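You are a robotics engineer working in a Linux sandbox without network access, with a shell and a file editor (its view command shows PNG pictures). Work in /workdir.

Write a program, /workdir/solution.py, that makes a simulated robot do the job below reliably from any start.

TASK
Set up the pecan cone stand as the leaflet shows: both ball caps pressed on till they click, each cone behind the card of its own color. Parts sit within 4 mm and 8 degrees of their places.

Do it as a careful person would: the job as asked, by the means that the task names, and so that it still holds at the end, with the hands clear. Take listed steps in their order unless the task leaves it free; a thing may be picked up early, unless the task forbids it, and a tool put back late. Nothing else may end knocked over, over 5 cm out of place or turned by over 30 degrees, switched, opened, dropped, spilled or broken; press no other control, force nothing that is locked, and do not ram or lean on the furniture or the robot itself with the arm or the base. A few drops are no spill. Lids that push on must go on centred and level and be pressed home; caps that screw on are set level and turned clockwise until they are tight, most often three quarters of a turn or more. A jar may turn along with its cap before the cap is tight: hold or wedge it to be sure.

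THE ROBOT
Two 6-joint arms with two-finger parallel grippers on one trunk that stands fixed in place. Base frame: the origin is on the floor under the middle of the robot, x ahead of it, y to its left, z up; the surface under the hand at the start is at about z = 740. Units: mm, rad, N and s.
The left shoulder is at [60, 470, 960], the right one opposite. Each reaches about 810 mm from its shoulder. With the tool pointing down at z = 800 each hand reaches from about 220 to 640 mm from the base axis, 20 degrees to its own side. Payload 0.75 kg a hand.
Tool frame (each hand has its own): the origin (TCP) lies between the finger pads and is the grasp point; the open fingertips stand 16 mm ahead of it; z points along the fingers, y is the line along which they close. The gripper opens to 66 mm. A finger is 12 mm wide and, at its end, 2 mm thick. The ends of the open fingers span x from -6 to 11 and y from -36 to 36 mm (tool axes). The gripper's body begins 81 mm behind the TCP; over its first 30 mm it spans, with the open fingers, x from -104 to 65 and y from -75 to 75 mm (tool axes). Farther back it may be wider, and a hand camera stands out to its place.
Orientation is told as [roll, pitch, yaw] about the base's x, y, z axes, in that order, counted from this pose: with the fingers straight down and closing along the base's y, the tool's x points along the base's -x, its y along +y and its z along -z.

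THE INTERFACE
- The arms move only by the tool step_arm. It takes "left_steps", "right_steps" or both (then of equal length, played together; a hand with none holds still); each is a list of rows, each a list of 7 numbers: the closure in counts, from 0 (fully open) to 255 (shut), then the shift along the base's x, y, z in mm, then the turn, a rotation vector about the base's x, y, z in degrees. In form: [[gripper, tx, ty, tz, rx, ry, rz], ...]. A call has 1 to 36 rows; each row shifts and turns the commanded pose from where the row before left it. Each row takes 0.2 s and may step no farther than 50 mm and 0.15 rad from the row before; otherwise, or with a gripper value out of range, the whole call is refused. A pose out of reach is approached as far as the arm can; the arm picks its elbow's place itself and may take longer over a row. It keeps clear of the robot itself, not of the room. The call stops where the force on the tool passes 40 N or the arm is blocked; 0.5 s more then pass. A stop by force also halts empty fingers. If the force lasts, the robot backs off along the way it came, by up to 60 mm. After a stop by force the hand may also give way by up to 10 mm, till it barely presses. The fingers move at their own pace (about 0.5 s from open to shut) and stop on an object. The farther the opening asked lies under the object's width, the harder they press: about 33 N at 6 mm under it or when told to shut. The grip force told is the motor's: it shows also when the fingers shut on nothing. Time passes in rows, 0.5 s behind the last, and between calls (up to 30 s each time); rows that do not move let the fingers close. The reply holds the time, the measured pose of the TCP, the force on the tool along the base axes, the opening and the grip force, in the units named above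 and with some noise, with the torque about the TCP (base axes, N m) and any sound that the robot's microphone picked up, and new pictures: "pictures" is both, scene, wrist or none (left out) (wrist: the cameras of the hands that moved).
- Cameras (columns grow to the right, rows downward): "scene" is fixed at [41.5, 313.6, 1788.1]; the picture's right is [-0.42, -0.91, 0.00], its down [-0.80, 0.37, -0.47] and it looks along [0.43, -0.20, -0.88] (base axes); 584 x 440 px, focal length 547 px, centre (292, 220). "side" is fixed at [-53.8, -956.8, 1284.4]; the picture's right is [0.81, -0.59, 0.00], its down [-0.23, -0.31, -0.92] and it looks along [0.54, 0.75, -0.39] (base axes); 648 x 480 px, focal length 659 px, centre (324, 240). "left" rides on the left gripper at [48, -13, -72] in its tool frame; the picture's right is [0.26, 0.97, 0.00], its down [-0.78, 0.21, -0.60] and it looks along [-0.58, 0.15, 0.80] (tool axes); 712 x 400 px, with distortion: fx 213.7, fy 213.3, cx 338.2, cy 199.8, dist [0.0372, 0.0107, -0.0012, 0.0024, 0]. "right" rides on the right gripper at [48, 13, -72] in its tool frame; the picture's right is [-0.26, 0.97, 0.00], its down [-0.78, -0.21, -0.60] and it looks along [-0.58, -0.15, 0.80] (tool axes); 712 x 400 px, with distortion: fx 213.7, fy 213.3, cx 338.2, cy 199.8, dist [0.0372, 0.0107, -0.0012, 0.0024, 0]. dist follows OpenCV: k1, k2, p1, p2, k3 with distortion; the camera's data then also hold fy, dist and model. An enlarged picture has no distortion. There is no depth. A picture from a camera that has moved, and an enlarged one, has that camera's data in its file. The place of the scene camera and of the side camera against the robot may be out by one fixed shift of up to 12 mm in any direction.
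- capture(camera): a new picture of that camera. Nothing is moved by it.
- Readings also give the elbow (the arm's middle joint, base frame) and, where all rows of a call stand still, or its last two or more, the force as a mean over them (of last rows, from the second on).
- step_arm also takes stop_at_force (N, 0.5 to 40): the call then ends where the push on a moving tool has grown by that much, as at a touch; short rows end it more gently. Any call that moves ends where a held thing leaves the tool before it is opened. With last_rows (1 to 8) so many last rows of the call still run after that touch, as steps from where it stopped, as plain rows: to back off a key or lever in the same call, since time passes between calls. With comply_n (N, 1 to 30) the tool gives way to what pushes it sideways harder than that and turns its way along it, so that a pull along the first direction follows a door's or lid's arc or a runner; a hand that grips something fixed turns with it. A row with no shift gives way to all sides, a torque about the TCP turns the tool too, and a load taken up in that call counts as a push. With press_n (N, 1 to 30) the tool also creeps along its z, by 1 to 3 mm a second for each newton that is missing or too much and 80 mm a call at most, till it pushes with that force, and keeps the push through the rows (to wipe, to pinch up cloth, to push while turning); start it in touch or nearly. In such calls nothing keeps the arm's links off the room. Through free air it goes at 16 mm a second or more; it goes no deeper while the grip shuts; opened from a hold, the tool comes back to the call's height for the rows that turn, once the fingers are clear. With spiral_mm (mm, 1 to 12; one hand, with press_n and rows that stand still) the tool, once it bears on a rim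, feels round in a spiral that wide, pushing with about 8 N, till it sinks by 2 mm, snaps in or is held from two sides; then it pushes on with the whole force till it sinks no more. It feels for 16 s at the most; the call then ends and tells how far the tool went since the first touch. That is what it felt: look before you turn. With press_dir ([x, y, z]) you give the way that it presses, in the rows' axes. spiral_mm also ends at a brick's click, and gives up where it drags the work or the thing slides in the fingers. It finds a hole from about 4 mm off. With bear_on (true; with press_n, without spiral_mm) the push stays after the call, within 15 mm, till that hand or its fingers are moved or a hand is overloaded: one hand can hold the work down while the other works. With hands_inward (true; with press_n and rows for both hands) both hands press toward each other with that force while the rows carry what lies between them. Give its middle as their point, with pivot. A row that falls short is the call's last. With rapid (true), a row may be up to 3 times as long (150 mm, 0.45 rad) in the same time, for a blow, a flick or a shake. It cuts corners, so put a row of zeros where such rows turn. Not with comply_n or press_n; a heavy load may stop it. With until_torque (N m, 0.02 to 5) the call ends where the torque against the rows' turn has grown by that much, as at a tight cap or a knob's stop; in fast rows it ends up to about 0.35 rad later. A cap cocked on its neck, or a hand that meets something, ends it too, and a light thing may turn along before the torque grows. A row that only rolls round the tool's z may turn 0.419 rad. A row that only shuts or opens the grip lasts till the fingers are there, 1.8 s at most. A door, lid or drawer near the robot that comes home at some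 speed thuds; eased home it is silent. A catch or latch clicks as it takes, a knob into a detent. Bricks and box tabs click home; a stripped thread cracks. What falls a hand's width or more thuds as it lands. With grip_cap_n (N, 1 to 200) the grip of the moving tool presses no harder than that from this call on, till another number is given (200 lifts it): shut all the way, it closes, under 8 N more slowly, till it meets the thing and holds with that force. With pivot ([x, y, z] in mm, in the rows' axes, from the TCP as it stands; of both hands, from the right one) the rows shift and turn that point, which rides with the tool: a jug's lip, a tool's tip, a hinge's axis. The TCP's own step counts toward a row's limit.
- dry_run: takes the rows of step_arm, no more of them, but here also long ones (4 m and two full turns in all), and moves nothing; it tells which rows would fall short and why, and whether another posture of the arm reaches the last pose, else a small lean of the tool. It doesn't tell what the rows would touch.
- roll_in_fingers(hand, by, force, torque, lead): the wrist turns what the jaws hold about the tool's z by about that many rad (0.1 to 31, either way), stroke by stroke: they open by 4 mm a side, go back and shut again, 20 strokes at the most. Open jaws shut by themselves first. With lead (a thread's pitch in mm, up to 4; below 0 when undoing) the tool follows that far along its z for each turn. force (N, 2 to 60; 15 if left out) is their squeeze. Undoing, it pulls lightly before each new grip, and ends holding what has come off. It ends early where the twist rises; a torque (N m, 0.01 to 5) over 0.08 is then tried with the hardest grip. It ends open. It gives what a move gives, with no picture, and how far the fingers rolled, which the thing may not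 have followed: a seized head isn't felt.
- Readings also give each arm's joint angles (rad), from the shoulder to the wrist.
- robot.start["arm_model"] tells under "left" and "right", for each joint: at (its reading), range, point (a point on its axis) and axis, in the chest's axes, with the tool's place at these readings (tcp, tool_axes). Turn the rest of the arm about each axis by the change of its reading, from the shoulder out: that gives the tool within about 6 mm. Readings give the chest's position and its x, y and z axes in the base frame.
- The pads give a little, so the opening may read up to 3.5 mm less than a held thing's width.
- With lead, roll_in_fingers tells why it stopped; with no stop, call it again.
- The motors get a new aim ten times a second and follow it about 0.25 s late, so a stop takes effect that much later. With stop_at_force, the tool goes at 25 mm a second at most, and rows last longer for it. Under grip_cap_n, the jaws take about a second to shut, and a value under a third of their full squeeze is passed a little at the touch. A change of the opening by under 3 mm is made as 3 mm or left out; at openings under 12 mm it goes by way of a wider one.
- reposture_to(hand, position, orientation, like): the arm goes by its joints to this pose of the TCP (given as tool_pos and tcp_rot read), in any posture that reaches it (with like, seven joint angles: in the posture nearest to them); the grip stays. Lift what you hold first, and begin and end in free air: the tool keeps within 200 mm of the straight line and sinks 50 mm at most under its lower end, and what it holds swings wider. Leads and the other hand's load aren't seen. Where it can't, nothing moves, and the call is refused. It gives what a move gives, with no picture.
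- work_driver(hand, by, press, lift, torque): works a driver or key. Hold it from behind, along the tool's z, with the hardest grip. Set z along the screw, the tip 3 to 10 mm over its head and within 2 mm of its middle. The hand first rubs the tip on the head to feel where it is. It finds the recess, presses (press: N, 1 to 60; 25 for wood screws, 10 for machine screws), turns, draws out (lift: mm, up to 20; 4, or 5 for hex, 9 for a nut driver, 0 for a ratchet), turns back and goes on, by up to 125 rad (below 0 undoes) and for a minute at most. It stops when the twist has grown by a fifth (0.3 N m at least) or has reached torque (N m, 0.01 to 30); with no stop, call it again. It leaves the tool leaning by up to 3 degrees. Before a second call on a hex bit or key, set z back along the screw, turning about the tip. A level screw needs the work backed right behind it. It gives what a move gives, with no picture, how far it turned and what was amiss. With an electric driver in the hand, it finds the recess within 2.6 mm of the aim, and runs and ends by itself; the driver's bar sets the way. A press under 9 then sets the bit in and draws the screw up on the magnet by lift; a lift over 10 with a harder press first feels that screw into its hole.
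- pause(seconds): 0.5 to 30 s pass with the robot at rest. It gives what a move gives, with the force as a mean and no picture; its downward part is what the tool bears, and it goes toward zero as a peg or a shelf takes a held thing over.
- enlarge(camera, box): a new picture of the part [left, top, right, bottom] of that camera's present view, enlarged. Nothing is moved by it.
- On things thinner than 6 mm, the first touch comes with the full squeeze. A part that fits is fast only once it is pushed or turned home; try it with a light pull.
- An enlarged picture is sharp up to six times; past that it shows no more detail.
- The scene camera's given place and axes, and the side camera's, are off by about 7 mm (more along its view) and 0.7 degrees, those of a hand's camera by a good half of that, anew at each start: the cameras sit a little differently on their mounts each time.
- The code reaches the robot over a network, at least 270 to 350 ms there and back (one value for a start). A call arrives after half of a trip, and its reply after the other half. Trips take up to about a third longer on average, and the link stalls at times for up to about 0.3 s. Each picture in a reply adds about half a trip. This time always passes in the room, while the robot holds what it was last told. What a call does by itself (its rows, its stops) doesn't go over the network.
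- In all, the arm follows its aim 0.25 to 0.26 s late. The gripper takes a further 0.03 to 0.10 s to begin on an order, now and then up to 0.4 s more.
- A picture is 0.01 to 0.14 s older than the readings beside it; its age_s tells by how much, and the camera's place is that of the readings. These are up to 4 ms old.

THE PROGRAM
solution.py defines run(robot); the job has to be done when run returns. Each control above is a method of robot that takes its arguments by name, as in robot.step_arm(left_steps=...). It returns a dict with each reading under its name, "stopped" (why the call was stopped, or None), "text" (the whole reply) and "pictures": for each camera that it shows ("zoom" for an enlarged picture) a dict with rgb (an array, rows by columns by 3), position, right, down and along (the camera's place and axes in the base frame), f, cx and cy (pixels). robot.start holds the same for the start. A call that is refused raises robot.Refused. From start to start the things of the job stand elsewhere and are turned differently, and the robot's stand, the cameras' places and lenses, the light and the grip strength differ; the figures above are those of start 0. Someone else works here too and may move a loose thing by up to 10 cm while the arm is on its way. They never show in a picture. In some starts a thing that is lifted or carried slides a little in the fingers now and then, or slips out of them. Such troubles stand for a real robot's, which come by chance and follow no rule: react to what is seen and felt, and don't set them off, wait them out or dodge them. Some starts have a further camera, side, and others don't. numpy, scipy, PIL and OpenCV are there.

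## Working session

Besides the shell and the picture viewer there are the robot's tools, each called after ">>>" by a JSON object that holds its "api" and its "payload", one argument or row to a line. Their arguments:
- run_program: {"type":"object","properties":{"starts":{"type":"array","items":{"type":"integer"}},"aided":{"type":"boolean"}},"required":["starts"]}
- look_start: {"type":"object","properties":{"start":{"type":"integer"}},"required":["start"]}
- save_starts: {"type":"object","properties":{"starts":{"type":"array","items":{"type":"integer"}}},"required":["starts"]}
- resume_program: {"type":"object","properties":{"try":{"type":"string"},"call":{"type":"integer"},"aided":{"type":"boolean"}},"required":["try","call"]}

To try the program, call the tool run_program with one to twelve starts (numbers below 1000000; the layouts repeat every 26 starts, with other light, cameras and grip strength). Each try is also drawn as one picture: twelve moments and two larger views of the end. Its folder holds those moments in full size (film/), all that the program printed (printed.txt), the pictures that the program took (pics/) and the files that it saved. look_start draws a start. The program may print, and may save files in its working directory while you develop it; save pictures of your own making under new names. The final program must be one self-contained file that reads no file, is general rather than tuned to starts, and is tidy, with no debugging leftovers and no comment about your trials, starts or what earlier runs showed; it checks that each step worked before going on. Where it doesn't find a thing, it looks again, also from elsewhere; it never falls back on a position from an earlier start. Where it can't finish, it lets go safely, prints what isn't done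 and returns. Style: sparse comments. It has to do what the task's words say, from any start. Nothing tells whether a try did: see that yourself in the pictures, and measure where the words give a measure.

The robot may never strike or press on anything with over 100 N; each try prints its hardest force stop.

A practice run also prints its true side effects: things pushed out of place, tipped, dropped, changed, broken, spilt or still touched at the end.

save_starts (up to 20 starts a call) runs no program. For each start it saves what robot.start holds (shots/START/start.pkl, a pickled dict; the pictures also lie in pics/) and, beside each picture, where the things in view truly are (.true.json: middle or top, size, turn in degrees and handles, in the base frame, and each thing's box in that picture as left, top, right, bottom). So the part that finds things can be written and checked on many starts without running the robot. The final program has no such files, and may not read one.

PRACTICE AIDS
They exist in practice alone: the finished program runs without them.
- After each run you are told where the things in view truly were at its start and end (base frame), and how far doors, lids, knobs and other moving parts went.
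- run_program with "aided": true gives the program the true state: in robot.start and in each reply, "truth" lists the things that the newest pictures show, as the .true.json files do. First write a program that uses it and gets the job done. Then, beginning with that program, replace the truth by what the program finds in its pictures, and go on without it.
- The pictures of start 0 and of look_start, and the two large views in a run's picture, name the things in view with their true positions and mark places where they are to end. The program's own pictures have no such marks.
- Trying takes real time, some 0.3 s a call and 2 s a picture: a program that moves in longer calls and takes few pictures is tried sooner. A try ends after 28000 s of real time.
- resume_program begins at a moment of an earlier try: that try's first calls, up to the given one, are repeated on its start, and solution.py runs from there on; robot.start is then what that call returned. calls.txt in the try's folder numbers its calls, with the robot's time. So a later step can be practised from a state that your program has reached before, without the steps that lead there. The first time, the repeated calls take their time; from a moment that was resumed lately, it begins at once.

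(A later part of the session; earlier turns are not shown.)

```bash
cd /workdir && cat src/c_parts.py src/d_vision.py
```

```text
# ---------------------------------------------------------------- the kit

TABLE = 740.0
COLOURS = {"red": -68.0, "green": 0.0, "blue": 68.0}
END, FRONT, BACK = 112.0, -22.0, 50.0
CONE_RIM = 112.8
CONE_SLOPE = np.arctan2(24.0 - 1.3, CONE_RIM)


def base_shape():
    s = Shape()
    s.rim(0, 0, 16, 256, 172, 1, 7)
    s.box((-128, 128), (-86, 86), (0, 16))
    for u in (-END, END):
        s.rim(u, 14, 16, 11.2, 129.4, -1)
    for u in COLOURS.values():
        s.rim(u, -72, 16, 57.2, 3, -1)
    return s


def shelf_shape():
    s = Shape()
    s.rim(0, 0, 10, 250, 54, 1, 6)
    s.box((-125, 125), (-27, 27), (0, 10))
    for u, r in ((-END, 4.6), (-68, 16), (0, 16), (68, 16), (END, 4.6)):
        s.ring(np.array([u, 0, 10]), r, -1, Z, True)
    return s


def board_shape():
    s = Shape()
    s.prism([(-64, 0), (64, 0), (64, 110), (6, 110), (6, 82), (-64, 82)], 10, np.array([Y, Z, X]).T)
    s.box((-5, 5), (-64, 64), (0, 82))
    s.box((-5, 5), (6, 64), (0, 110))
    s.peg(0, -36, 82, 104)
    s.peg(0, 36, 110, 132)
    return s


def post_shape():
    s = Shape()
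    s.turned(0, 0, 0, 9, 70, 9)
    s.ring(np.array([0, 0, 70.7]), 8.7, 1)
    s.ring(np.array([0, 0, 0.3]), 8.7, 1, -Z)
    s.peg(0, 0, 71, 85)
    return s


def plate_shape(length, thick, height):
    s = Shape()
    x = length / 2
    s.prism([(-x, 0), (x, 0), (x, height), (-x, height)], thick, np.array([X, Z, -Y]).T)
    s.box((-x, x), (-thick / 2, thick / 2), (0, height))
    return s


def cone_shape():
    s = Shape()
    s.turned(0, 0, 0, 1.3, CONE_RIM, 24.0)
    s.ring(np.array([0, 0, CONE_RIM]), 24.0, 1)
    s.turned(0, 0, CONE_RIM, 22, 122, 9, drawn=False)
    return s


def cap_shape():
    s = Shape()
    s.knob((6.9, 0), (10.7, 5.1), (12, 11), (10.6, 17), (6.9, 20.9), (2.9, 22.5))
    return s


def rack_shape():
    s = Shape()
    s.rim(0, 0, 16, 230, 156, 1, 7)
    s.box((-115, 115), (-78, 78), (0, 16))
    return s


def leaflet_shape():
    s = Shape()
    up, out = rx(rad(-32)) @ Z, rx(rad(-32)) @ -Y
    corners = [np.array([x, 0, 8]) + h * up for x, h in ((-210, 0), (210, 0), (210, 297), (-210, 297))]
    for a, b in zip(corners, np.roll(corners, -1, 0)):
        s.line(a, b, out, unit(np.cross(b - a, out)))
    s.solid(corners + [(x, 160, 0) for x in (-210, 210)])
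    return s


SHAPES = {kind: shape.bound() for kind, shape in {
    "base": base_shape(), "shelf": shelf_shape(), "board": board_shape(), "post": post_shape(),
    "sign": plate_shape(250, 16, 44), "card": plate_shape(56, 2, 40), "cone": cone_shape(), "cap": cap_shape(),
    "rack": rack_shape(), "leaflet": leaflet_shape()}.items()}

# the ways in which things lie on the table, the usual one first, each with the turn (degrees) that changes nothing
UPRIGHT = np.eye(4)
RESTS = {"base": [(UPRIGHT, 360)], "rack": [(UPRIGHT, 360)], "leaflet": [(UPRIGHT, 360)], "shelf": [(UPRIGHT, 180)],
         "cap": [(UPRIGHT, 1)], "cone": [(pose(ry(np.pi / 2 - CONE_SLOPE), (-60, 0, 1.3)), 360)],
         "post": [(UPRIGHT, 1), (pose(ry(np.pi / 2), (-42, 0, 9)), 360)],
         "board": [(UPRIGHT, 360), *((pose(ry(s * np.pi / 2), (-66 * s, 0, 5)), 360) for s in (1, -1))],
         "sign": [(UPRIGHT, 180), (pose(rx(np.pi / 2), (0, 22, 8)), 180)],
         "card": [(UPRIGHT, 180), (pose(rx(np.pi / 2), (0, 20, 1)), 180)]}
# a blank patch of the face (x and z), where there would be print if the thing were upside down
BLANKS = {"sign": np.s_[-11:-5:0.5, 15:29:0.5], "card": np.s_[-20:20:0.5, 10:17:0.5]}
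# the flat parts that something may fall on
FLOORS = {"rack": 16, "base": 16, "shelf": 10}


class Thing:
    def __init__(self, kind, paint=None, T=UPRIGHT, shape=None):
        self.kind, self.paint, self.T = kind, paint, T
        self.shape = shape or SHAPES[kind]
        # what it sits on or in, its place there, and the spread of its pose about that place and a pivot
        self.on, self.seat, self.play, self.pivot = None, None, None, self.shape.middle
        self.blur, self.margin = 0.2, 0.0
        # its place in the rack, whether it has clicked onto a peg, and the tones in which it has shown
        self.home, self.fast, self.tones = None, False, []
        # which of its rests it is in, whether it lies loosely as it fell, and the poses that it may have fallen into
        self.rest, self.fallen, self.berths = 0, False, []

    def __str__(self):
        return f"{self.paint} {self.kind}" if self.paint and self.kind in ("cone", "card") else self.kind

    def sit(self, on, seat, play, pivot=(0, 0, 0)):
        self.on, self.seat, self.play, self.pivot, self.fallen = on, seat, play, np.array(pivot, float), False

    @property
    def middle(self):
        return apply(self.T, self.shape.middle)


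def stocked_rack():
    rack = Thing("rack")
    parts = [Thing("board", "white", at(x, 0, 6)) for x in (-92, -42)]
    parts += [Thing("post", "white", at(8, y, 6)) for y in (-42, 42)]
    parts += [Thing("card", None, at(72, y, 6)) for y in (-44, 4, 52)]
    for part in parts:
        part.sit(rack, part.T, sliding(0.5, 0.4))
        part.home = part.T[:3, 3]
    return [rack] + parts


# ---------------------------------------------------------------- vision

BINS = 16


def tone(rgb):
    """Brightness and two hues, on scales that don't depend on the light."""
    L = np.log(rgb + 25)
    return np.stack([L.mean(-1), 1.6 * (L[..., 0] - L[..., 1]), 1.6 * (L[..., 2] - L[..., 1])], -1)


def edge_distances(img):
    """For each direction of brightening, then for either sense, the distance to such an edge in half pixels."""
    F = cv2.GaussianBlur(tone(img), (0, 0), 0.8)
    F = F - 0.7 * cv2.GaussianBlur(F, (0, 0), 4)
    gx, gy = (cv2.Sobel(F, cv2.CV_32F, *d, scale=1 / 8) for d in ((1, 0), (0, 1)))
    a = 0.5 * np.arctan2(2 * (gx * gy).sum(-1), (gx * gx - gy * gy).sum(-1))
    g = gx * np.cos(a)[..., None] + gy * np.sin(a)[..., None]
    a = a + np.pi * (g[..., 0] < 0)
    size = norm(g, axis=-1)
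    low = max(0.008, 2.2 * np.median(size))
    dx, dy = (np.clip(size * f(a) * 10000, -3e4, 3e4).astype(np.int16) for f in (np.cos, np.sin))
    found = cv2.Canny(dx, dy, low * 10000, low * 16000, L2gradient=True) > 0
    rows, cols = np.nonzero(found)
    a = a[found]
    maps = np.empty((BINS + BINS // 2,) + found.shape, np.uint8)
    for k in range(BINS):
        mask = np.ones(found.shape, np.uint8)
        hit = abs(wrap(a - k * 2 * np.pi / BINS)) < rad(21)
        mask[rows[hit], cols[hit]] = 0
        maps[k] = np.minimum(2 * cv2.distanceTransform(mask, cv2.DIST_L2, 3) + 0.5, 255)
    maps[BINS:] = np.minimum(maps[:BINS // 2], maps[BINS // 2:BINS])
    return maps


class Lens:
    """A camera without distortion at the pose T; screens are what stands in its way."""

    def __init__(self, T, f, c, w, h, screens=()):
        self.T, self.f, self.c, self.w, self.h, self.screens = T, f, np.array(c, float), w, h, list(screens)

    @property
    def eye(self):
        return self.T[:3, 3]

    def project(self, P):
        Q = (P - self.eye) @ self.T[:3, :3]
        depth = np.maximum(Q[..., 2:], 1e-3)
        return self.c + self.f * Q[..., :2] / depth, depth[..., 0]

    def inside(self, uv, margin=3):
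        return (uv > margin).all(-1) & (uv < np.array([self.w, self.h]) - 1 - margin).all(-1)

    def slopes(self, P):
        """How the pixels of points move as the points do."""
        Q = (P - self.eye) @ self.T[:3, :3]
        R = self.T[:3, :3].T
        return (R[None, :2] - (Q[:, :2] / Q[:, 2:])[:, :, None] * R[2]) * (self.f / Q[:, 2])[:, None, None]


class View(Lens):
    """An enlarged picture of a camera."""

    def __init__(self, picture, camera=None):
        self.rgb, self.camera = np.asarray(picture["rgb"]), camera
        super().__init__(camera_pose(picture), float(picture["f"]), (picture["cx"] - 0.5, picture["cy"] - 0.5),
                         *self.rgb.shape[1::-1])
        self.smooth = cv2.GaussianBlur(self.rgb.astype(np.float32), (0, 0), 0.7)
        self.grain = float(np.median(norm(np.diff(tone(self.smooth[::5]), axis=1), axis=-1)))
        self.paints, self.doubt = {}, (2.0, 0.3)

    @cached_property
    def distances(self):
        """The distances to edges, and last those to the rim of what is red."""
        red = self.painted("red").astype(np.uint8)
        rim = cv2.distanceTransform(red, cv2.DIST_L2, 3) + cv2.distanceTransform(1 - red, cv2.DIST_L2, 3)
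        return np.vstack([edge_distances(self.smooth), [(2 * np.minimum(rim, 128) - 1).astype(np.uint8)]])

    def painted(self, paint):
        if not self.paints:
            r, g, b = np.moveaxis(np.log(self.smooth + 12), -1, 0)
            light = np.percentile(g[::4, ::4], 75)
            red = r - g - 0.8 * (g - b)
            self.paints = {"red": red > np.median(red[::4, ::4]) + 0.33, "green": (g - r > 0.1) & (g - b > 0.2),
                           "blue": (b - r > 0.15) & (b > g), "dark": g < light - 0.5,
                           "white": (r - b < 0.42) & (abs(r - g) < 0.25) & (g > light - 0.6)}
        return self.paints[paint]

    def pixels(self, P):
        """Rows and columns of points, and which of them lie in the picture."""
        uv = self.project(P)[0] + 0.5
        u, v = np.clip(uv[..., 0], 0, self.w - 1), np.clip(uv[..., 1], 0, self.h - 1)
        return v.astype(np.int32), u.astype(np.int32), (u == uv[..., 0]) & (v == uv[..., 1])

    def closeness(self, P, bins, width):
        v, u, shown = self.pixels(P)
        near = (1 / (1 + (np.arange(256) / (2 * width)) ** 2)).astype(np.float32)
        return np.where(shown, near[self.distances[bins, v, u]], 0.25)

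    def covered(self, things=()):
        mask = np.zeros((self.h, self.w), np.uint8)
        for thing in self.screens + list(things):
            for corners in thing.shape.corners:
                uv, depth = self.project(apply(thing.T, corners))
                if depth.min() > 3:
                    cv2.fillConvexPoly(mask, cv2.convexHull(uv.astype(np.int32)), 1)
        return mask > 0


def camera_pose(picture):
    return squared_up(pose(np.column_stack([picture[k] for k in ("right", "down", "along")]), picture["position"]))


def in_sight(eye, P, things):
    clear = np.ones(len(P), bool)
    for thing in things:
        back = inv(thing.T)
        clear &= ~hides(thing.shape, apply(back, eye), apply(back, P), thing.blur)
    return clear


class Trace:
    """The edge points of some things that a view should show; with others None, wherever they fall."""

    def __init__(self, view, things, others=(), pitch=5.0, most=400):
        rows = [np.zeros((0, 11))]
        screens = list(things) if others is None else list({id(t): t for t in (*things, *others, *view.screens)}.values())
        for i, thing in enumerate(things):
            eye = apply(inv(thing.T), view.eye)
            E = thing.shape.seen_from(eye)
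            P = apply(thing.T, E[:, :3])
            uv, depth = view.project(P)
            ahead = view.project(P + E[:, 3:6] @ thing.T[:3, :3].T * E[:, 9:10])[0]
            ok = (view.inside(uv) | (others is None)) & (depth > 15)
            walked = np.cumsum(np.minimum(norm(ahead - uv, axis=1), pitch) * ok) // pitch
            ok &= np.diff(walked, prepend=0) > 0
            E, P = E[ok], P[ok]
            if len(E):
                ok = ~hides(thing.shape, eye, E[:, :3], -0.4) & (P[:, 2] > TABLE - 3)
                ok &= in_sight(view.eye, P, [t for t in screens if t is not thing])
                rows.append(np.c_[E[ok, :9], E[ok, 10], np.full(ok.sum(), i)])
        rows = np.vstack(rows)
        if len(rows) > most:
            rows = rows[np.linspace(0, len(rows) - 1, most).astype(int)]
        self.view, self.things, self.rows = view, list(things), rows
        self.signed, self.owner = rows[:, 9] > 0, rows[:, 10].astype(int)
        self.red = np.array([t.kind == "cap" for t in things], bool)[self.owner]
        self.update()

    def __len__(self):
        return len(self.rows)

    def update(self):
        T = np.array([t.T for t in self.things])[self.owner]
        turn = lambda v: np.einsum("nij,nj->ni", T[:, :3, :3], v)
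        self.P = turn(self.rows[:, :3]) + T[:, :3, 3]
        self.uv, self.depth = self.view.project(self.P)
        self.J = self.view.slopes(self.P)
        self.along = unit(np.einsum("nij,nj->ni", self.J, turn(self.rows[:, 3:6])))
        self.across = self.along[:, ::-1] * [1, -1]
        into = np.einsum("nij,nj->ni", self.J, turn(self.rows[:, 6:9]))
        self.across *= np.where((into * self.across).sum(1) < 0, -1, 1)[:, None]

    def bins(self):
        k = np.round(np.arctan2(self.across[:, 1], self.across[:, 0]) * BINS / (2 * np.pi)).astype(int)
        return np.select([self.red, self.signed], [-1, k % BINS], BINS + k % (BINS // 2))

    def motion(self, pivot):
        """Shifts across the edges, in pixels, for a twist of the things about pivot."""
        n = np.einsum("ni,nij->nj", self.across, self.J)
        return np.c_[n, np.cross(self.P - pivot, n)]

    def measure(self, reach):
        """Offsets to the edges in the picture, across each edge, and how clear these are."""
        half = int(2 * reach) + 3
        s = np.arange(-half, half + 1) * 0.5
        grid = (self.uv[:, None, None] + self.along[:, None, None] * np.array([-1.5, 0, 1.5])[None, :, None, None]
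                + self.across[:, None, None] * s[None, None, :, None]).reshape(-1, len(s), 2).astype(np.float32)
        strip = cv2.remap(self.view.smooth, grid, None, cv2.INTER_LINEAR, borderMode=cv2.BORDER_REPLICATE)
        strip = strip.reshape(len(self), 3, len(s), 3).mean(1)
        g = (strip[:, 2:] - strip[:, :-2]) / (strip.mean(1, keepdims=True) + 25)
        g = np.stack([g.mean(-1), 1.6 * (g[..., 0] - g[..., 1]), 1.6 * (g[..., 2] - g[..., 1])], -1)
        size = norm(g, axis=-1)
        size *= ~self.signed[:, None] | (g[..., 0] > 0)
        mid, left, right = size[:, 1:-1], size[:, :-2], size[:, 2:]
        peak = (mid > left) & (mid >= right) & (mid > max(0.012, 1.3 * self.view.grain))
        s = s[2:-2]
        if self.red.any():
            u, v = (self.uv + self.across * np.add.outer([3, -3], s)[..., None, None] + 0.5).astype(int).T
            inside, outside = self.view.painted("red")[v.clip(0, self.view.h - 1), u.clip(0, self.view.w - 1)].transpose(2, 0, 1)
            peak &= inside & ~outside | ~self.red[:, None]
        k = np.argmax(peak * np.sqrt(np.minimum(mid, 0.1)) * np.exp(-0.5 * (s / (0.6 * reach)) ** 2), 1)
        i = np.arange(len(self))
        mid, left, right = mid[i, k], left[i, k], right[i, k]
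        offset = s[k] + 0.25 * (right - left) / np.maximum(2 * mid - left - right, 1e-9) * peak[i, k]
        return offset, peak[i, k] * np.minimum(mid / 0.04, 1)

    def hits(self):
        """How well each point lies on an edge, from 0 to 1."""
        if not len(self):
            return np.zeros(0)
        self.update()
        offset, clear = self.measure(2.5)
        return clear * np.exp(-(offset / 1.5) ** 4)


def support(traces, thing=None):
    """The share of the points that lie on an edge, a little less where they are few."""
< truncated lines 351-415 >
...trace) for f in freedoms]))
            r.append(offset)
            w.append(clear)
        J, r, w = np.vstack(J), np.concatenate(r), np.concatenate(w)
        z = np.concatenate([f.z for f in freedoms])
        step = np.zeros(len(z))
        for scale in (reach * 0.6, reach * 0.4, reach * 0.3):
            weight = w / (1 + ((r - J @ step) / scale) ** 2) ** 2
            H = (J.T * weight) @ J + np.eye(len(z))
            step = np.linalg.solve(H, J.T @ (weight * r) - z)
        for f, part in zip(freedoms, np.split(z + step, cuts[:-1])):
            f.set(part)
    for trace in traces:
        trace.update()
    return np.linalg.inv(H)


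def search(traces, freedom, tries=900, scale=1):
    """Finds the best fit within so many times the freedom's spread, by a swarm of guesses that narrows down."""
    traces = [t for t in traces if len(t) and freedom.moves(t).any()]
    if not traces:
        return
    total = sum(np.sqrt(np.count_nonzero(freedom.moves(t))) for t in traces)
    now = twist(freedom.L @ freedom.z, freedom.pivot)
    sets, J = [], []
    for t in traces:
        t.update()
        pick = np.flatnonzero(freedom.moves(t))
        pick = pick[np.linspace(0, len(pick) - 1, min(len(pick), 1 + int(160 * np.sqrt(len(pick)) / total))).astype(int)]
        sets.append((t.view, t.P[pick], t.bins()[pick]))
        J.append(freedom.motion(t)[pick])
    J = np.vstack(J)
    gain, axes = np.linalg.eigh(J.T @ J / len(J))
    gain = np.sqrt(np.maximum(gain, 1e-12))

    def score(zs, width):
        xi = zs @ freedom.L.T
        R, shift = Rotation.from_rotvec(xi[:, 3:]).as_matrix(), xi[:, None, :3]
        fit = 0
        for view, P, bins in sets:
            if view in freedom.members:
                Q = apply(now, (P - freedom.pivot - shift) @ R + freedom.pivot)
            else:
                Q = (apply(inv(now), P) - freedom.pivot) @ R.transpose(0, 2, 1) + shift + freedom.pivot
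            fit = fit + view.closeness(Q, bins, width).sum(1)
        return fit / len(J) - 0.004 * (zs * zs).sum(1) / scale ** 2

    rng = np.random.default_rng(1)
    zs = np.vstack([freedom.z, freedom.z + scale * rng.normal(size=(2 * tries, len(gain)))])
    width = max(scale * gain.max() / 3.5, 2.0)
    while True:
        best = zs[np.argsort(-score(zs, width))[:tries // 30]]
        if width < 1.6:
            break
        jitter = rng.normal(size=(30 * len(best), len(gain))) * np.minimum(0.6 * width / gain, 0.5 * scale) @ axes.T
        zs = np.vstack([best, np.repeat(best, 30, 0) + jitter])
        width *= 0.7
    freedom.set(best[0])


def put(group, T):
    """Moves things together, so that the first comes to T."""
    M = T @ inv(group[0].T)
    for thing in group:
        thing.T = squared_up(M @ thing.T)


def within(trace, thing):
    """Rows and columns of the pixels just within the traced edges of a thing."""
    inset = np.maximum(0.2 * thing.shape.box_half.min() * trace.view.f / trace.depth, 2.5)[:, None]
    own = (trace.owner == trace.things.index(thing)) & ((trace.rows[:, 2] < CONE_RIM - 0.1) | (thing.kind != "cone"))
    u, v = (trace.uv + inset * trace.across + 0.5)[own].astype(int).T
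    return np.clip(v, 0, trace.view.h - 1), np.clip(u, 0, trace.view.w - 1)


def paint_share(traces, thing):
    """How much of what lies just within the thing's edges has its colour."""
    shares = [t.view.painted(thing.paint)[within(t, thing)] for t in traces if len(t) and thing in t.things]
    shares = np.concatenate(shares + [np.zeros(0)])
    return float((shares.sum() + 1) / (len(shares) + 2))


def quality(traces, thing):
    """How sure it is, from 0 to 1, that the thing and those traced with it lie where they are put."""
    if thing.paint in (None, "white") or thing.kind == "card":
        return support(traces)
    return support(traces) * min(1, paint_share(traces, thing) / 0.55)


def likely_places(view, group, rest, period, centre, size, others):
    """Poses on the table at which the edges of a group of things might lie, the likeliest first."""
    root = group[0]
    step = 3 if root.shape.radius < 80 else 6
    grid = np.mgrid[-size[0]:size[0] + 1:step, -size[1]:size[1] + 1:step].transpose(1, 2, 0) + centre[:2]
    covered = view.covered([t for t in others if not (root.fallen and t.kind in FLOORS)])
    height = TABLE + apply(rest, root.shape.middle)[2]
    v, u, shown = view.pixels(np.dstack([grid, np.full(grid.shape[:2], height)]))
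    if root.paint:
        shown &= cv2.blur((view.painted(root.paint) & ~covered).astype(np.float32), (5, 5))[v, u] > 0.3
    if not shown.any():
        return []
    centre = grid[shown].mean(0)
    rows, cols = (np.flatnonzero(shown.any(axis)) for axis in (1, 0))
    grid, shown = (a[rows[0]:rows[-1] + 1, cols[0]:cols[-1] + 1] for a in (grid, shown))
    width = 0.7 * step * view.f / norm(np.r_[centre, TABLE] - view.eye)
    near = (255 / (1 + (np.arange(256) / (2 * width)) ** 2)).astype(np.uint8)[view.distances]
    near[:, covered] = 64
    K = np.array([[view.f, 0, view.c[0]], [0, view.f, view.c[1]], [0, 0, 1]]) @ view.T[:3, :3].T
    onto_grid = step * K[:, [1, 0, 2]]
    yaws = rad(np.arange(0, period, 5))
    fits = np.zeros((len(yaws),) + shown.shape, np.float32)
    for fit, yaw in zip(fits, yaws):
        put(group, at(*centre, TABLE, yaw) @ rest)
        trace = Trace(view, group, None, pitch=3, most=70)
        for P, k in zip(trace.P + np.r_[grid[0, 0] - centre, 0] - view.eye, trace.bins()):
            onto_grid[:, 2] = K @ P
            fit += cv2.warpPerspective(near[k], onto_grid, shown.shape[::-1],
                                       flags=cv2.WARP_INVERSE_MAP | cv2.INTER_NEAREST, borderValue=64)
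        fit *= shown / (255 * max(len(trace), 1))
    places = []
    while len(places) < 7 and fits.max() > 0.36:
        i, *cell = np.unravel_index(fits.argmax(), fits.shape)
        places.append(at(*grid[tuple(cell)], TABLE, yaws[i]) @ rest)
        fits[(abs(wrap(yaws - yaws[i])) < 0.4)[:, None, None] & (norm(grid - grid[tuple(cell)], axis=2) < 18)] = 0
    return places


def rate(views, group, T, others):
    """Fits a group of things to the views, starting from the pose T; gives how sure that is, and the pose."""
    put(group, T)
    root, before = group[0], [view.T for view in views]
    freedoms = [Freedom(group, spread(4, 4) if root.fallen else sliding(5, 4), root.middle)]
    if root.fallen:
        search([Trace(view, group, others) for view in views], freedoms[0], 450)
    for view in views:
        ray = turn_onto(Z, unit(root.middle - view.eye))
        freedoms.append(Freedom([view], spread((0.7, 0.7, view.doubt[0]), view.doubt[1], ray), root.middle))
    for reaches in ((6, 4, 3), (3, 2)):
        traces = [Trace(view, group, others, most=150) for view in views]
        refine(traces, freedoms, reaches)
    sure = quality(traces, root) * min(1, 0.45 + share_shown(views, group, others))
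    for view, T in zip(views, before):
        view.T = T
    return sure, root.T


def share_shown(views, group, others):
    """How much of a group of things the best of the views shows."""
    count = lambda view, screens: len(Trace(view, group, screens, most=9999))
    return max(count(view, others) / max(count(view, None), 20) for view in views)


def overlaps(a, b):
    cores = (apply(inv(other.T) @ one.T, 0.6 * one.shape.wires + 0.4 * one.shape.middle) for one, other in ((a, b), (b, a)))
    return any(depth_in(other.shape, core).max() > 1 for other, core in zip((b, a), cores))


def upside_down(views, thing):
    """Whether the print on a card or sign that lies flat runs the other way than its pose has it."""
    view = max(views, key=lambda view: len(Trace(view, [thing], most=9999)))
    x, z = np.mgrid[BLANKS[thing.kind]].reshape(2, -1)
    patch = np.c_[x, 0 * x + thing.shape.box_half[1], z]
    mirrored = thing.shape.middle + (patch - thing.shape.middle) * [-1, 1, -1]
    here, there = (tone(view.smooth[view.pixels(apply(thing.T, P))[:2]])[:, 0].std() for P in (patch, mirrored))
    return here > there


def levels(thing, centre, size, others):
    """The heights over the table at which a thing may lie in an area."""
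    near = [t for t in others if t.kind in FLOORS and norm((t.middle - centre)[:2]) < norm(size) + 60]
    return sorted({0, *(round(t.T[2, 3] - TABLE + FLOORS[t.kind]) for t in near * thing.fallen)})


def detect(views, group, centre, size, others):
    """The best fit of a group of things that rests somewhere in an area of the table: how sure it is, and the pose."""
    root, before, centre = group[0], group[0].T, np.array(centre, float)
    places = ((view, T) for view in views[:1 if root.fallen else None] for level in levels(root, centre, size, others)
              for rest, period in RESTS[root.kind][:None if root.fallen else 1]
              for T in likely_places(view, group, raised(rest, level), period, centre, size, others))
    best, apart = (0.0, before), lambda: not any(overlaps(root, other) for other in others)
    for berth in root.berths * root.fallen:
        sure, T = rate(views, group, berth, others)
        if sure > best[0] and all(norm(other.middle - root.middle) > 8 for other in others if other.kind == root.kind):
            best = sure, T
    for view, T in places:
        if best[0] > 0.88:
            break
        sure, T = rate([view], group, T, others)
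        if sure > max(0.55, best[0] - 0.05) and apart():
            sure, T = rate(views, group, T, others)
            if sure > best[0] and apart():
                best = sure, T
    put(group, before)
    return best


def strange_edges(view, things):
    """For each long, clear, straight edge in a view that the things don't account for: the rays to both ends."""
    known = cv2.dilate(view.covered([t for t in things if t.kind == "leaflet"]).astype(np.uint8), np.ones((15, 15)))
    u, v = Trace(view, things, pitch=2, most=9999).uv.astype(int).T
    known[v, u] = 1
    known = cv2.dilate(known, np.ones((7, 7)))
    found = cv2.createLineSegmentDetector().detect(view.rgb.mean(2).astype(np.uint8))[0]
    ends = np.reshape(() if found is None else found, (-1, 2, 2))
    ends = ends[norm(ends[:, 0] - ends[:, 1], axis=1) > 28]
    points, across = np.linspace(ends[:, 0], ends[:, 1], 15), unit(ends[:, 1] - ends[:, 0])[:, ::-1] * [1, -1]
    u, v = np.clip(points + np.multiply.outer([0, 1.5, -1.5], across)[:, None] + 0.5, 0, [view.w - 1, view.h - 1]).astype(int).T
    contrast = np.median(norm(np.diff(tone(view.smooth[v, u])[:, :, 1:], axis=2), axis=3), (1, 2))
    ends = ends[(known[v, u].mean((1, 2)) < 0.4) & (contrast > 0.12)]
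    return unit(np.dstack([ends - view.c, np.full((len(ends), 2), view.f)]) @ view.T[:3, :3].T)


def strange_lines(views, things, centre):
    """The ends of straight edges in the air round centre on which several views agree, the best attested first."""
    rays = [strange_edges(view, things) for view in views]
    owner = np.repeat(np.arange(len(views)), [len(some) for some in rays])
    eyes, rays = np.array([view.eye for view in views])[owner], np.vstack(rays)
    planes, spans = unit(np.cross(rays[:, 0], rays[:, 1])), rays[:, 1] - rays[:, 0]
    i, k = np.nonzero((abs(planes @ planes.T) < 0.98) & (norm(eyes[:, None] - eyes, axis=2) > 40))
    depths = (planes[k] * (eyes[k] - eyes[i])).sum(1)[:, None] / (np.einsum("nej,nj->ne", rays[i], planes[k]) + 1e-9)
    lines = eyes[i, None] + depths[..., None] * rays[i]
    heights, lengths = lines[..., 2] - TABLE, norm(lines[:, 1] - lines[:, 0], axis=1)
    near = norm(lines.mean(1)[:, :2] - centre[:2], axis=1) < 250
    lines = lines[near & (heights.min(1) > -3) & (abs(heights.max(1) - 125) < 118) & (abs(lengths - 140) < 115)]
    for thing in things:
        lines = lines[depth_in(thing.shape, apply(inv(thing.T), lines.reshape(-1, 3))).reshape(-1, 2).min(1) < -3]
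    votes = []
    for ends in lines:
        toward = ends - eyes[:, None]
        along = np.einsum("nej,nj->ne", unit(toward) - rays[:, :1], unit(spans))
        shared = np.ptp(np.clip(along, 0, norm(spans, axis=1)[:, None]), axis=1) * norm(toward[:, 0], axis=1)
        agreed = np.bincount(owner, shared * (abs(np.einsum("nej,nj->ne", toward, planes)).max(1) < 1.8))
        votes.append(np.sort(np.sqrt(agreed))[:-1].sum())
    lines, best = lines[np.argsort(votes)[::-1]], []
    while len(lines) and len(best) < 12:
        best.append(lines[0])
        lines = lines[norm(np.cross(lines - lines[0, 0], unit(lines[0, 1] - lines[0, 0])), axis=2).max(1) > 4]
    return best


def poses_along(shape, line):
    """The poses in which one of the shape's edges runs through a line."""
    onto = pose(turn_onto(Z, unit(line[1] - line[0])), line[0])
    rolls = onto @ np.array([at(yaw=roll) for roll in rad(np.arange(0, 360, 9))])
    poses = [np.zeros((0, 4, 4))]
    for a, b in shape.lines + [(b, a) for a, b in shape.lines]:
        back = inv(pose(turn_onto(Z, unit(b - a)), a))
        poses += [rolls @ at(z=-slid) @ back for slid in np.arange(-5, norm(b - a) - norm(line[1] - line[0]) + 8, 5)]
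    poses = np.vstack(poses)
    return poses[(poses[:, 2, :3] @ np.vstack(shape.corners).T).min(1) + poses[:, 2, 3] > TABLE - 6]


def edge_fit(view, shape, poses):
    """For many poses of a shape, how much of it lies on edges of the view, less what chance would give."""
    E = shape.edges[::len(shape.edges) // 60]
    R, p = poses[:, :3, :3], poses[:, None, :3, 3]
    rays = (view.eye - p) @ R - E[:, :3]
    facing = np.maximum((rays * E[:, 6:9]).sum(2), (rays * E[:, 9:12]).sum(2)) > 0
    P, Q = (points @ R.transpose(0, 2, 1) + p for points in (E[:, :3], E[:, :3] + E[:, 3:6]))
    du, dv = np.moveaxis(view.project(Q)[0] - view.project(P)[0], 2, 0)
    bins = BINS + np.round(np.arctan2(-du, dv) * BINS / (2 * np.pi)).astype(int) % (BINS // 2)
    return ((view.closeness(P, bins, 3.0) - 0.25) * facing * np.minimum(np.hypot(du, dv), 1)).sum(1)


def detect_askew(views, group, others):
    """Like detect, for a flat thing that has fallen and leans on something; it takes views from several places."""
    root, before, places = group[0], group[0].T, []
    for line in strange_lines(views, others, root.middle):
        poses = poses_along(root.shape, line)
        showing = [view for view in views if view.inside(view.project(line)[0]).any()]
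        if len(poses) and showing:
            fits = np.hstack([sum(edge_fit(view, root.shape, some) for view in showing)
                              for some in np.array_split(poses, len(poses) // 1000 + 1)])
            places += [(fits[k], poses[k], showing) for k in np.argsort(-fits)[:2]]
    best = 0.0, before
    for _, T, showing in sorted(places, key=lambda place: -place[0])[:6]:
        sure, T = rate(showing, group, T, others)
        if sure > best[0] and not any(overlaps(root, other) for other in others if other.kind in (root.kind, "leaflet")):
            best = sure, T
    put(group, before)
    return best
```

```bash
cd /workdir && sed -n 205,280p src/d_vision.py; cat src/f_sight.py
```

```text
        offset, clear = self.measure(2.5)
        return clear * np.exp(-(offset / 1.5) ** 4)


def support(traces, thing=None):
    """The share of the points that lie on an edge, a little less where they are few."""
    hits = [t.hits()[[thing in (None, t.things[i]) for i in t.owner]] for t in traces if len(t)]
    hits = np.concatenate(hits + [np.zeros(0)])
    return float(hits.sum() / (len(hits) + 4))


def spread(shift, turn, R=None):
    """The square root of a twist's covariance: mm and degrees along the axes R."""
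    L = np.diag(np.r_[np.ones(3) * shift, np.ones(3) * rad(turn)])
    return L if R is None else np.kron(np.eye(2), R) @ L


def sliding(shift, turn):
    return spread((shift, shift, 0), (0, 0, turn))[:, [0, 1, 5]]


class Freedom:
    """Views or things that may move together by the twist L @ z about pivot, with z of unit spread."""

    def __init__(self, members, L, pivot, moved=np.zeros(6)):
        self.members, self.L, self.pivot = list(members), L, np.array(pivot, float)
        self.z = np.linalg.lstsq(L, moved)[0]

    def set(self, z):
        M = twist(self.L @ z, self.pivot) @ inv(twist(self.L @ self.z, self.pivot))
        self.z = np.array(z)
        for member in self.members:
            member.T = M @ member.T

    def moves(self, trace):
        return np.array([t in self.members for t in trace.things], float)[trace.owner] - (trace.view in self.members)

    def motion(self, trace):
        moves = self.moves(trace)
        if not moves.any():
            return np.zeros((len(trace), len(self.z)))
        return moves[:, None] * trace.motion(self.pivot + (self.L @ self.z)[:3]) @ self.L


class Swell:
    """Shading makes round things look a little thicker or thinner than they are, which mustn't pass for distance."""

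    z = np.zeros(1)

    def __init__(self, view):
        self.view = view

    def set(self, z):
        pass

    def motion(self, trace):
        rounded = np.array([t.kind in ("cap", "cone", "post") for t in trace.things])[trace.owner]
        return (0.5 * (trace.view is self.view) * rounded * trace.view.f / trace.depth)[:, None]


def refine(traces, freedoms, reaches=(4, 3, 2, 2)):
    """Moves the freedoms till the edges fit; gives the covariance that is left."""
    traces = [t for t in traces if len(t)]
    cuts = np.cumsum([len(f.z) for f in freedoms])
    H = np.eye(cuts[-1])
    for reach in reaches if traces else ():
        J, r, w = [], [], []
        for trace in traces:
            trace.update()
            offset, clear = trace.measure(reach)
            J.append(np.hstack([f.motion(trace) for f in freedoms]))
            r.append(offset)
            w.append(clear)
        J, r, w = np.vstack(J), np.concatenate(r), np.concatenate(w)
        z = np.concatenate([f.z for f in freedoms])
        step = np.zeros(len(z))


# ---------------------------------------------------------------- what is where

KIT = (("base", None, 1), ("shelf", None, 2), ("sign", "dark", 1), ("cone", "red", 2), ("cone", "green", 2),
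       ("cone", "blue", 2), ("cap", "red", 2), ("leaflet", "white", 1))
WORK_MIDDLE, WORK_HALF = np.array([520.0, 0.0, TABLE]), np.array([330.0, 520.0])


def round_about(centre, half, height=0.0):
    """The corners of a box that stands on centre."""
    half = half * np.ones(2)
    return np.array(slices(((-half[0], half[0]), (-half[1], half[1]), (0, height)))) + centre


class Calibration:
    """The errors of an arm, as a freedom of the views of its camera."""

    def __init__(self, arm):
        self.arm, self.z, self.readings = arm, arm.errors / ERRORS, {}

    def set(self, z):
        for view, q in self.readings.items():
            view.T = squared_up(self.arm.camera_at(q, z * ERRORS) @ inv(self.arm.camera_at(q, self.z * ERRORS)) @ view.T)
        self.z, self.arm.errors = z, z * ERRORS
        self.arm.update()

    def slopes(self, q):
        T = self.arm.camera_at(q, self.z * ERRORS)
        moved = (self.arm.camera_at(q, (self.z + d) * ERRORS) for d in np.eye(len(ERRORS)) * 1e-3)
        return np.array([untwist(M @ inv(T), T[:3, 3]) for M in moved]).T * 1e3

    def motion(self, trace):
        if trace.view not in self.readings:
            return np.zeros((len(trace), len(ERRORS)))
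        return -trace.motion(trace.view.eye) @ self.slopes(self.readings[trace.view])


class Snapshot:
    """The state of a fit, and how good it is."""

    def __init__(self, movable, freedoms, merit=-np.inf, sure=()):
        self.poses, self.zs = {m: squared_up(m.T) for m in movable}, {f: f.z for f in freedoms}
        self.merit, self.sure = merit, sure

    def restore(self):
        for m, T in self.poses.items():
            m.T = T
        for freedom, z in self.zs.items():
            freedom.z = z


class Scene:
    """The things on the table and the cameras that keep track of them."""

    def __init__(self, robot):
        self.robot, self.things, self.edge = robot, [], None
        # each thing that has yet to be found, with those that sit on it
        self.lost = [stocked_rack()] + [[Thing(kind, paint)] for kind, paint, count in KIT for _ in range(count)]
        self.arms = {name: Arm(robot, name) for name in SIDES}
        self.lenses = {name: View(picture) for name, picture in robot.start["pictures"].items()}
        self.fixed = {name: lens.T for name, lens in self.lenses.items() if name not in SIDES}

    def all(self, kind, paint=None):
        return [t for t in self.things if t.kind == kind and paint in (None, t.paint)]

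    def family(self, thing):
        return [thing] + [member for t in self.things if t.on is thing for member in self.family(t)]

    def screens(self):
        return [part for arm in self.arms.values() for part in arm.bodies]

    def lens(self, camera):
        arm, like = self.arms.get(camera), self.lenses[camera]
        T = arm.camera_on(arm.T, arm.errors) if arm else self.fixed[camera]
        return Lens(T, like.f, like.c, like.w, like.h, self.screens())

    def snap(self, camera, P):
        """A picture of the camera, enlarged to hold the points P."""
        lens = self.lens(camera)
        size = np.array([lens.w, lens.h])
        uv = np.clip(lens.project(np.asarray(P))[0], 0, size)
        half = size / 2 * np.clip((np.ptp(uv, axis=0) / size).max(), 1 / 6, 1)
        middle = np.clip((uv.min(0) + uv.max(0)) / 2, half, size - half)
        box = np.r_[middle - half, middle + half].round().astype(int).tolist()
        view = View(self.robot.enlarge(camera=camera, box=box)["pictures"]["zoom"], camera)
        if camera in self.arms:
            self.arms[camera].stand_at(view.T @ inv(self.arms[camera].mount))
        view.T, view.screens = self.lens(camera).T, [copy(part) for part in self.screens()]
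        return view

    def lose(self, thing, fallen=True):
        group = self.family(thing)
        self.things, thing.on = [t for t in self.things if t not in group], None
        thing.fallen = fallen and thing.kind not in ("base", "rack")
        self.lost.append(group)

    def gather(self, views, centre=WORK_MIDDLE, half=WORK_HALF):
        """Adds those of the lost things that show in the views; for a fallen one, the first has to be a hand's."""
        for group in [group for group in self.lost if views[0].camera in self.arms or not group[0].fallen]:
            sure, T = detect(views, group, centre, half, self.things)
            if sure > 0.68:
                self.find_at(group, T, views)

    def find_at(self, group, T, views):
        """Notes where a thing has turned up, how it lies and on what."""
        if group in self.lost:
            self.lost.remove(group)
            self.things += group
        put(group, T)
        thing, rests = group[0], [rest for rest, _ in RESTS[group[0].kind]]
        thing.on, thing.rest = None, int(np.argmin([tilt_of(T @ inv(rest)) for rest in rests]))
        if thing.rest and thing.kind in BLANKS and upside_down(views, thing):
            thing.T = thing.T @ twist(np.r_[0, 0, 0, np.pi * Y], thing.shape.middle)
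        floors = [t for t in self.things if t.kind in FLOORS and t.middle[2] < thing.middle[2] - 4 and gap(thing, t, 3) < 3]
        lie = thing.T @ inv(rests[thing.rest])
        if floors and thing.fallen:
            thing.on = max(floors, key=lambda t: t.middle[2])
        elif tilt_of(lie) < rad(4) and abs(lie[2, 3] - TABLE) < 3.5:
            put(group, at(*lie[:2, 3], TABLE, yaw_of(lie)) @ rests[thing.rest])
            thing.fallen = False

    def review(self, views, sought=None):
        """Looks anew for the things that the views should show and hardly do; gives those that have moved or gone."""
        changed = []
        near_by = [t for t in self.things if not sought or norm(t.middle - sought.middle) < 120 + t.shape.radius]
        for thing in sorted(near_by, key=lambda t: t.on is not None):
            if thing not in self.things or thing.kind == "leaflet" or isinstance(thing.on, Arm):
                continue
            group, before = self.family(thing), copy(thing)
            others = [t for t in self.things if t not in group]
            sure = quality([Trace(view, group, others, most=150) for view in views], thing)
            shown = share_shown(views, group, others)
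            if sure > (0.93 if thing is sought else 0.6) or shown < 0.3 or thing.fallen and sure > 0.5:
                continue
            near, T = rate(views, group, before.T, others)
            far, S = detect(views, group, before.middle, (140, 140), others)
            if far > max(near + (0.04 if thing is sought or not sought else 0.2), 0.68):
                T = S
            elif near < max(sure + 0.1, 0.68) or thing.on is not None:
                T = before.T
            put(group, before.T)
            if norm(apply(T, thing.shape.middle) - before.middle) > 4:
                self.find_at(group, T, views)
                changed.append(thing)
            elif max(sure, near) < 0.3 and (thing is sought or thing.on is None and shown > 0.6):
                self.lose(thing)
                changed.append(thing)
        return changed

    def find_edge(self, views):
        """Where the table ends on the robot's side."""
        xs = np.arange(360.0, 150, -3)
        P = np.array([[(x, y, TABLE) for y in range(-400, 500, 20)] for x in xs])
        drops = []
        for view in views:
            v, u, shown = view.pixels(P)
            light = np.where(shown & ~view.covered(self.things)[v, u], tone(view.smooth[v, u])[..., 0], np.nan)
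            drops.append(light[:-4] - light[4:])
        drops = np.hstack(drops)
        steep = ((drops > 0.15).sum(1) > 0.6 * np.isfinite(drops).sum(1) + 3)
        nearest = min(apply(t.T, t.shape.wires)[:, 0].min() for t in self.things)
        self.edge = min(xs[4:][steep].max() + 3, nearest) if steep.any() else nearest

    def freedom(self, thing, scale):
        if thing.on is None or thing.fallen:
            L = spread((0.6, 0.6, 0.3), 0.35) if thing.fallen else sliding(0.6, 0.35)
            return Freedom(self.family(thing), L * scale, thing.middle)
        home = thing.on.T @ thing.seat
        pivot = apply(home, thing.pivot)
        L = np.kron(np.eye(2), home[:3, :3]) @ thing.play * scale
        return Freedom(self.family(thing), L, pivot, untwist(thing.T @ inv(home), pivot))

    def look(self, cameras, P, focus):
        """Fits all that shows round the points P to new pictures.

        focus tells for some things how many times their usual play they may be off; gives how sure each of them is."""
        return self.fit([self.snap(camera, P) for camera in cameras], focus)

    def fit(self, views, focus):
        groups = [[t for t in self.family(thing) if t is thing or t not in focus] for thing in focus]
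        groups.append([t for t in self.things if not any(t in group for group in groups)])
        traced = lambda: [[Trace(v, group, self.things, most=300) for v in views if group] for group in groups]
        arms = {}
        for name, arm in self.arms.items():
            riding = [m for v in views if v.camera == name for m in (v, *v.screens)] + [arm.held] * bool(arm.held)
            if riding:
                arms[arm] = Freedom(riding, spread(1.6, 0.4), arm.T[:3, 3] - arm.bias[:3], arm.bias)
        own = {thing: self.freedom(thing, focus.get(thing, 1)) for thing in self.things}
        freedoms = [*arms.values(), *own.values(), *map(Swell, views)]
        freedoms += [Freedom([v], spread(0.6, 0.05), next(iter([*focus, *self.things])).middle) for v in views if v.camera in self.fixed]
        movable = views + self.things + [part for view in views for part in view.screens]
        best = first = Snapshot(movable, freedoms)
        for afresh, arms_by, things_too in ((True, 0, False), (True, 1, True), (False, len(groups), False), (False, 0, True)):
            (first if afresh else best).restore()
            traces = traced()
            for freedom in arms.values():
                search([t for some in traces[::-1][:arms_by] for t in some if len(t) > 15], freedom)
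            for thing, some in zip(focus, traces * things_too):
                search(some, own[thing], scale=3 if isinstance(thing.on, Arm) and not afresh and best.sure[0] < 0.6 else 1)
            for reaches in ((5, 4, 3), (2, 2)):
                traces = traced()
                refine(sum(traces, []), freedoms, reaches)
            sure = [quality(some, thing) for thing, some in zip(focus, traces)]
            stray = sum(f.z @ f.z for f in arms.values())
            merit = np.mean(sure or 0) + 0.3 * support(traces[-1]) - 0.002 * stray - 0.01 * (best is not first)
            if merit > best.merit:
                best = Snapshot(movable, freedoms, merit, sure)
            if min(best.sure, default=0) > 0.8:
                break
        best.restore()
        sure, biases = best.sure, {arm: f.L @ f.z for arm, f in arms.items()}
        for arm, bias in biases.items():
            arm.bias = bias
            if arm.held:
                arm.grip = squared_up(inv(arm.place(arm.bodies, arm.q, arm.width)) @ arm.held.T)
            arm.update()
        for card in self.all("card") * bool(min(sure, default=0) > 0.6):
            for view in views * (card.paint is None):
                card.tones.append(tone(view.smooth[within(Trace(view, [card], self.things), card)]))
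        return sure
```

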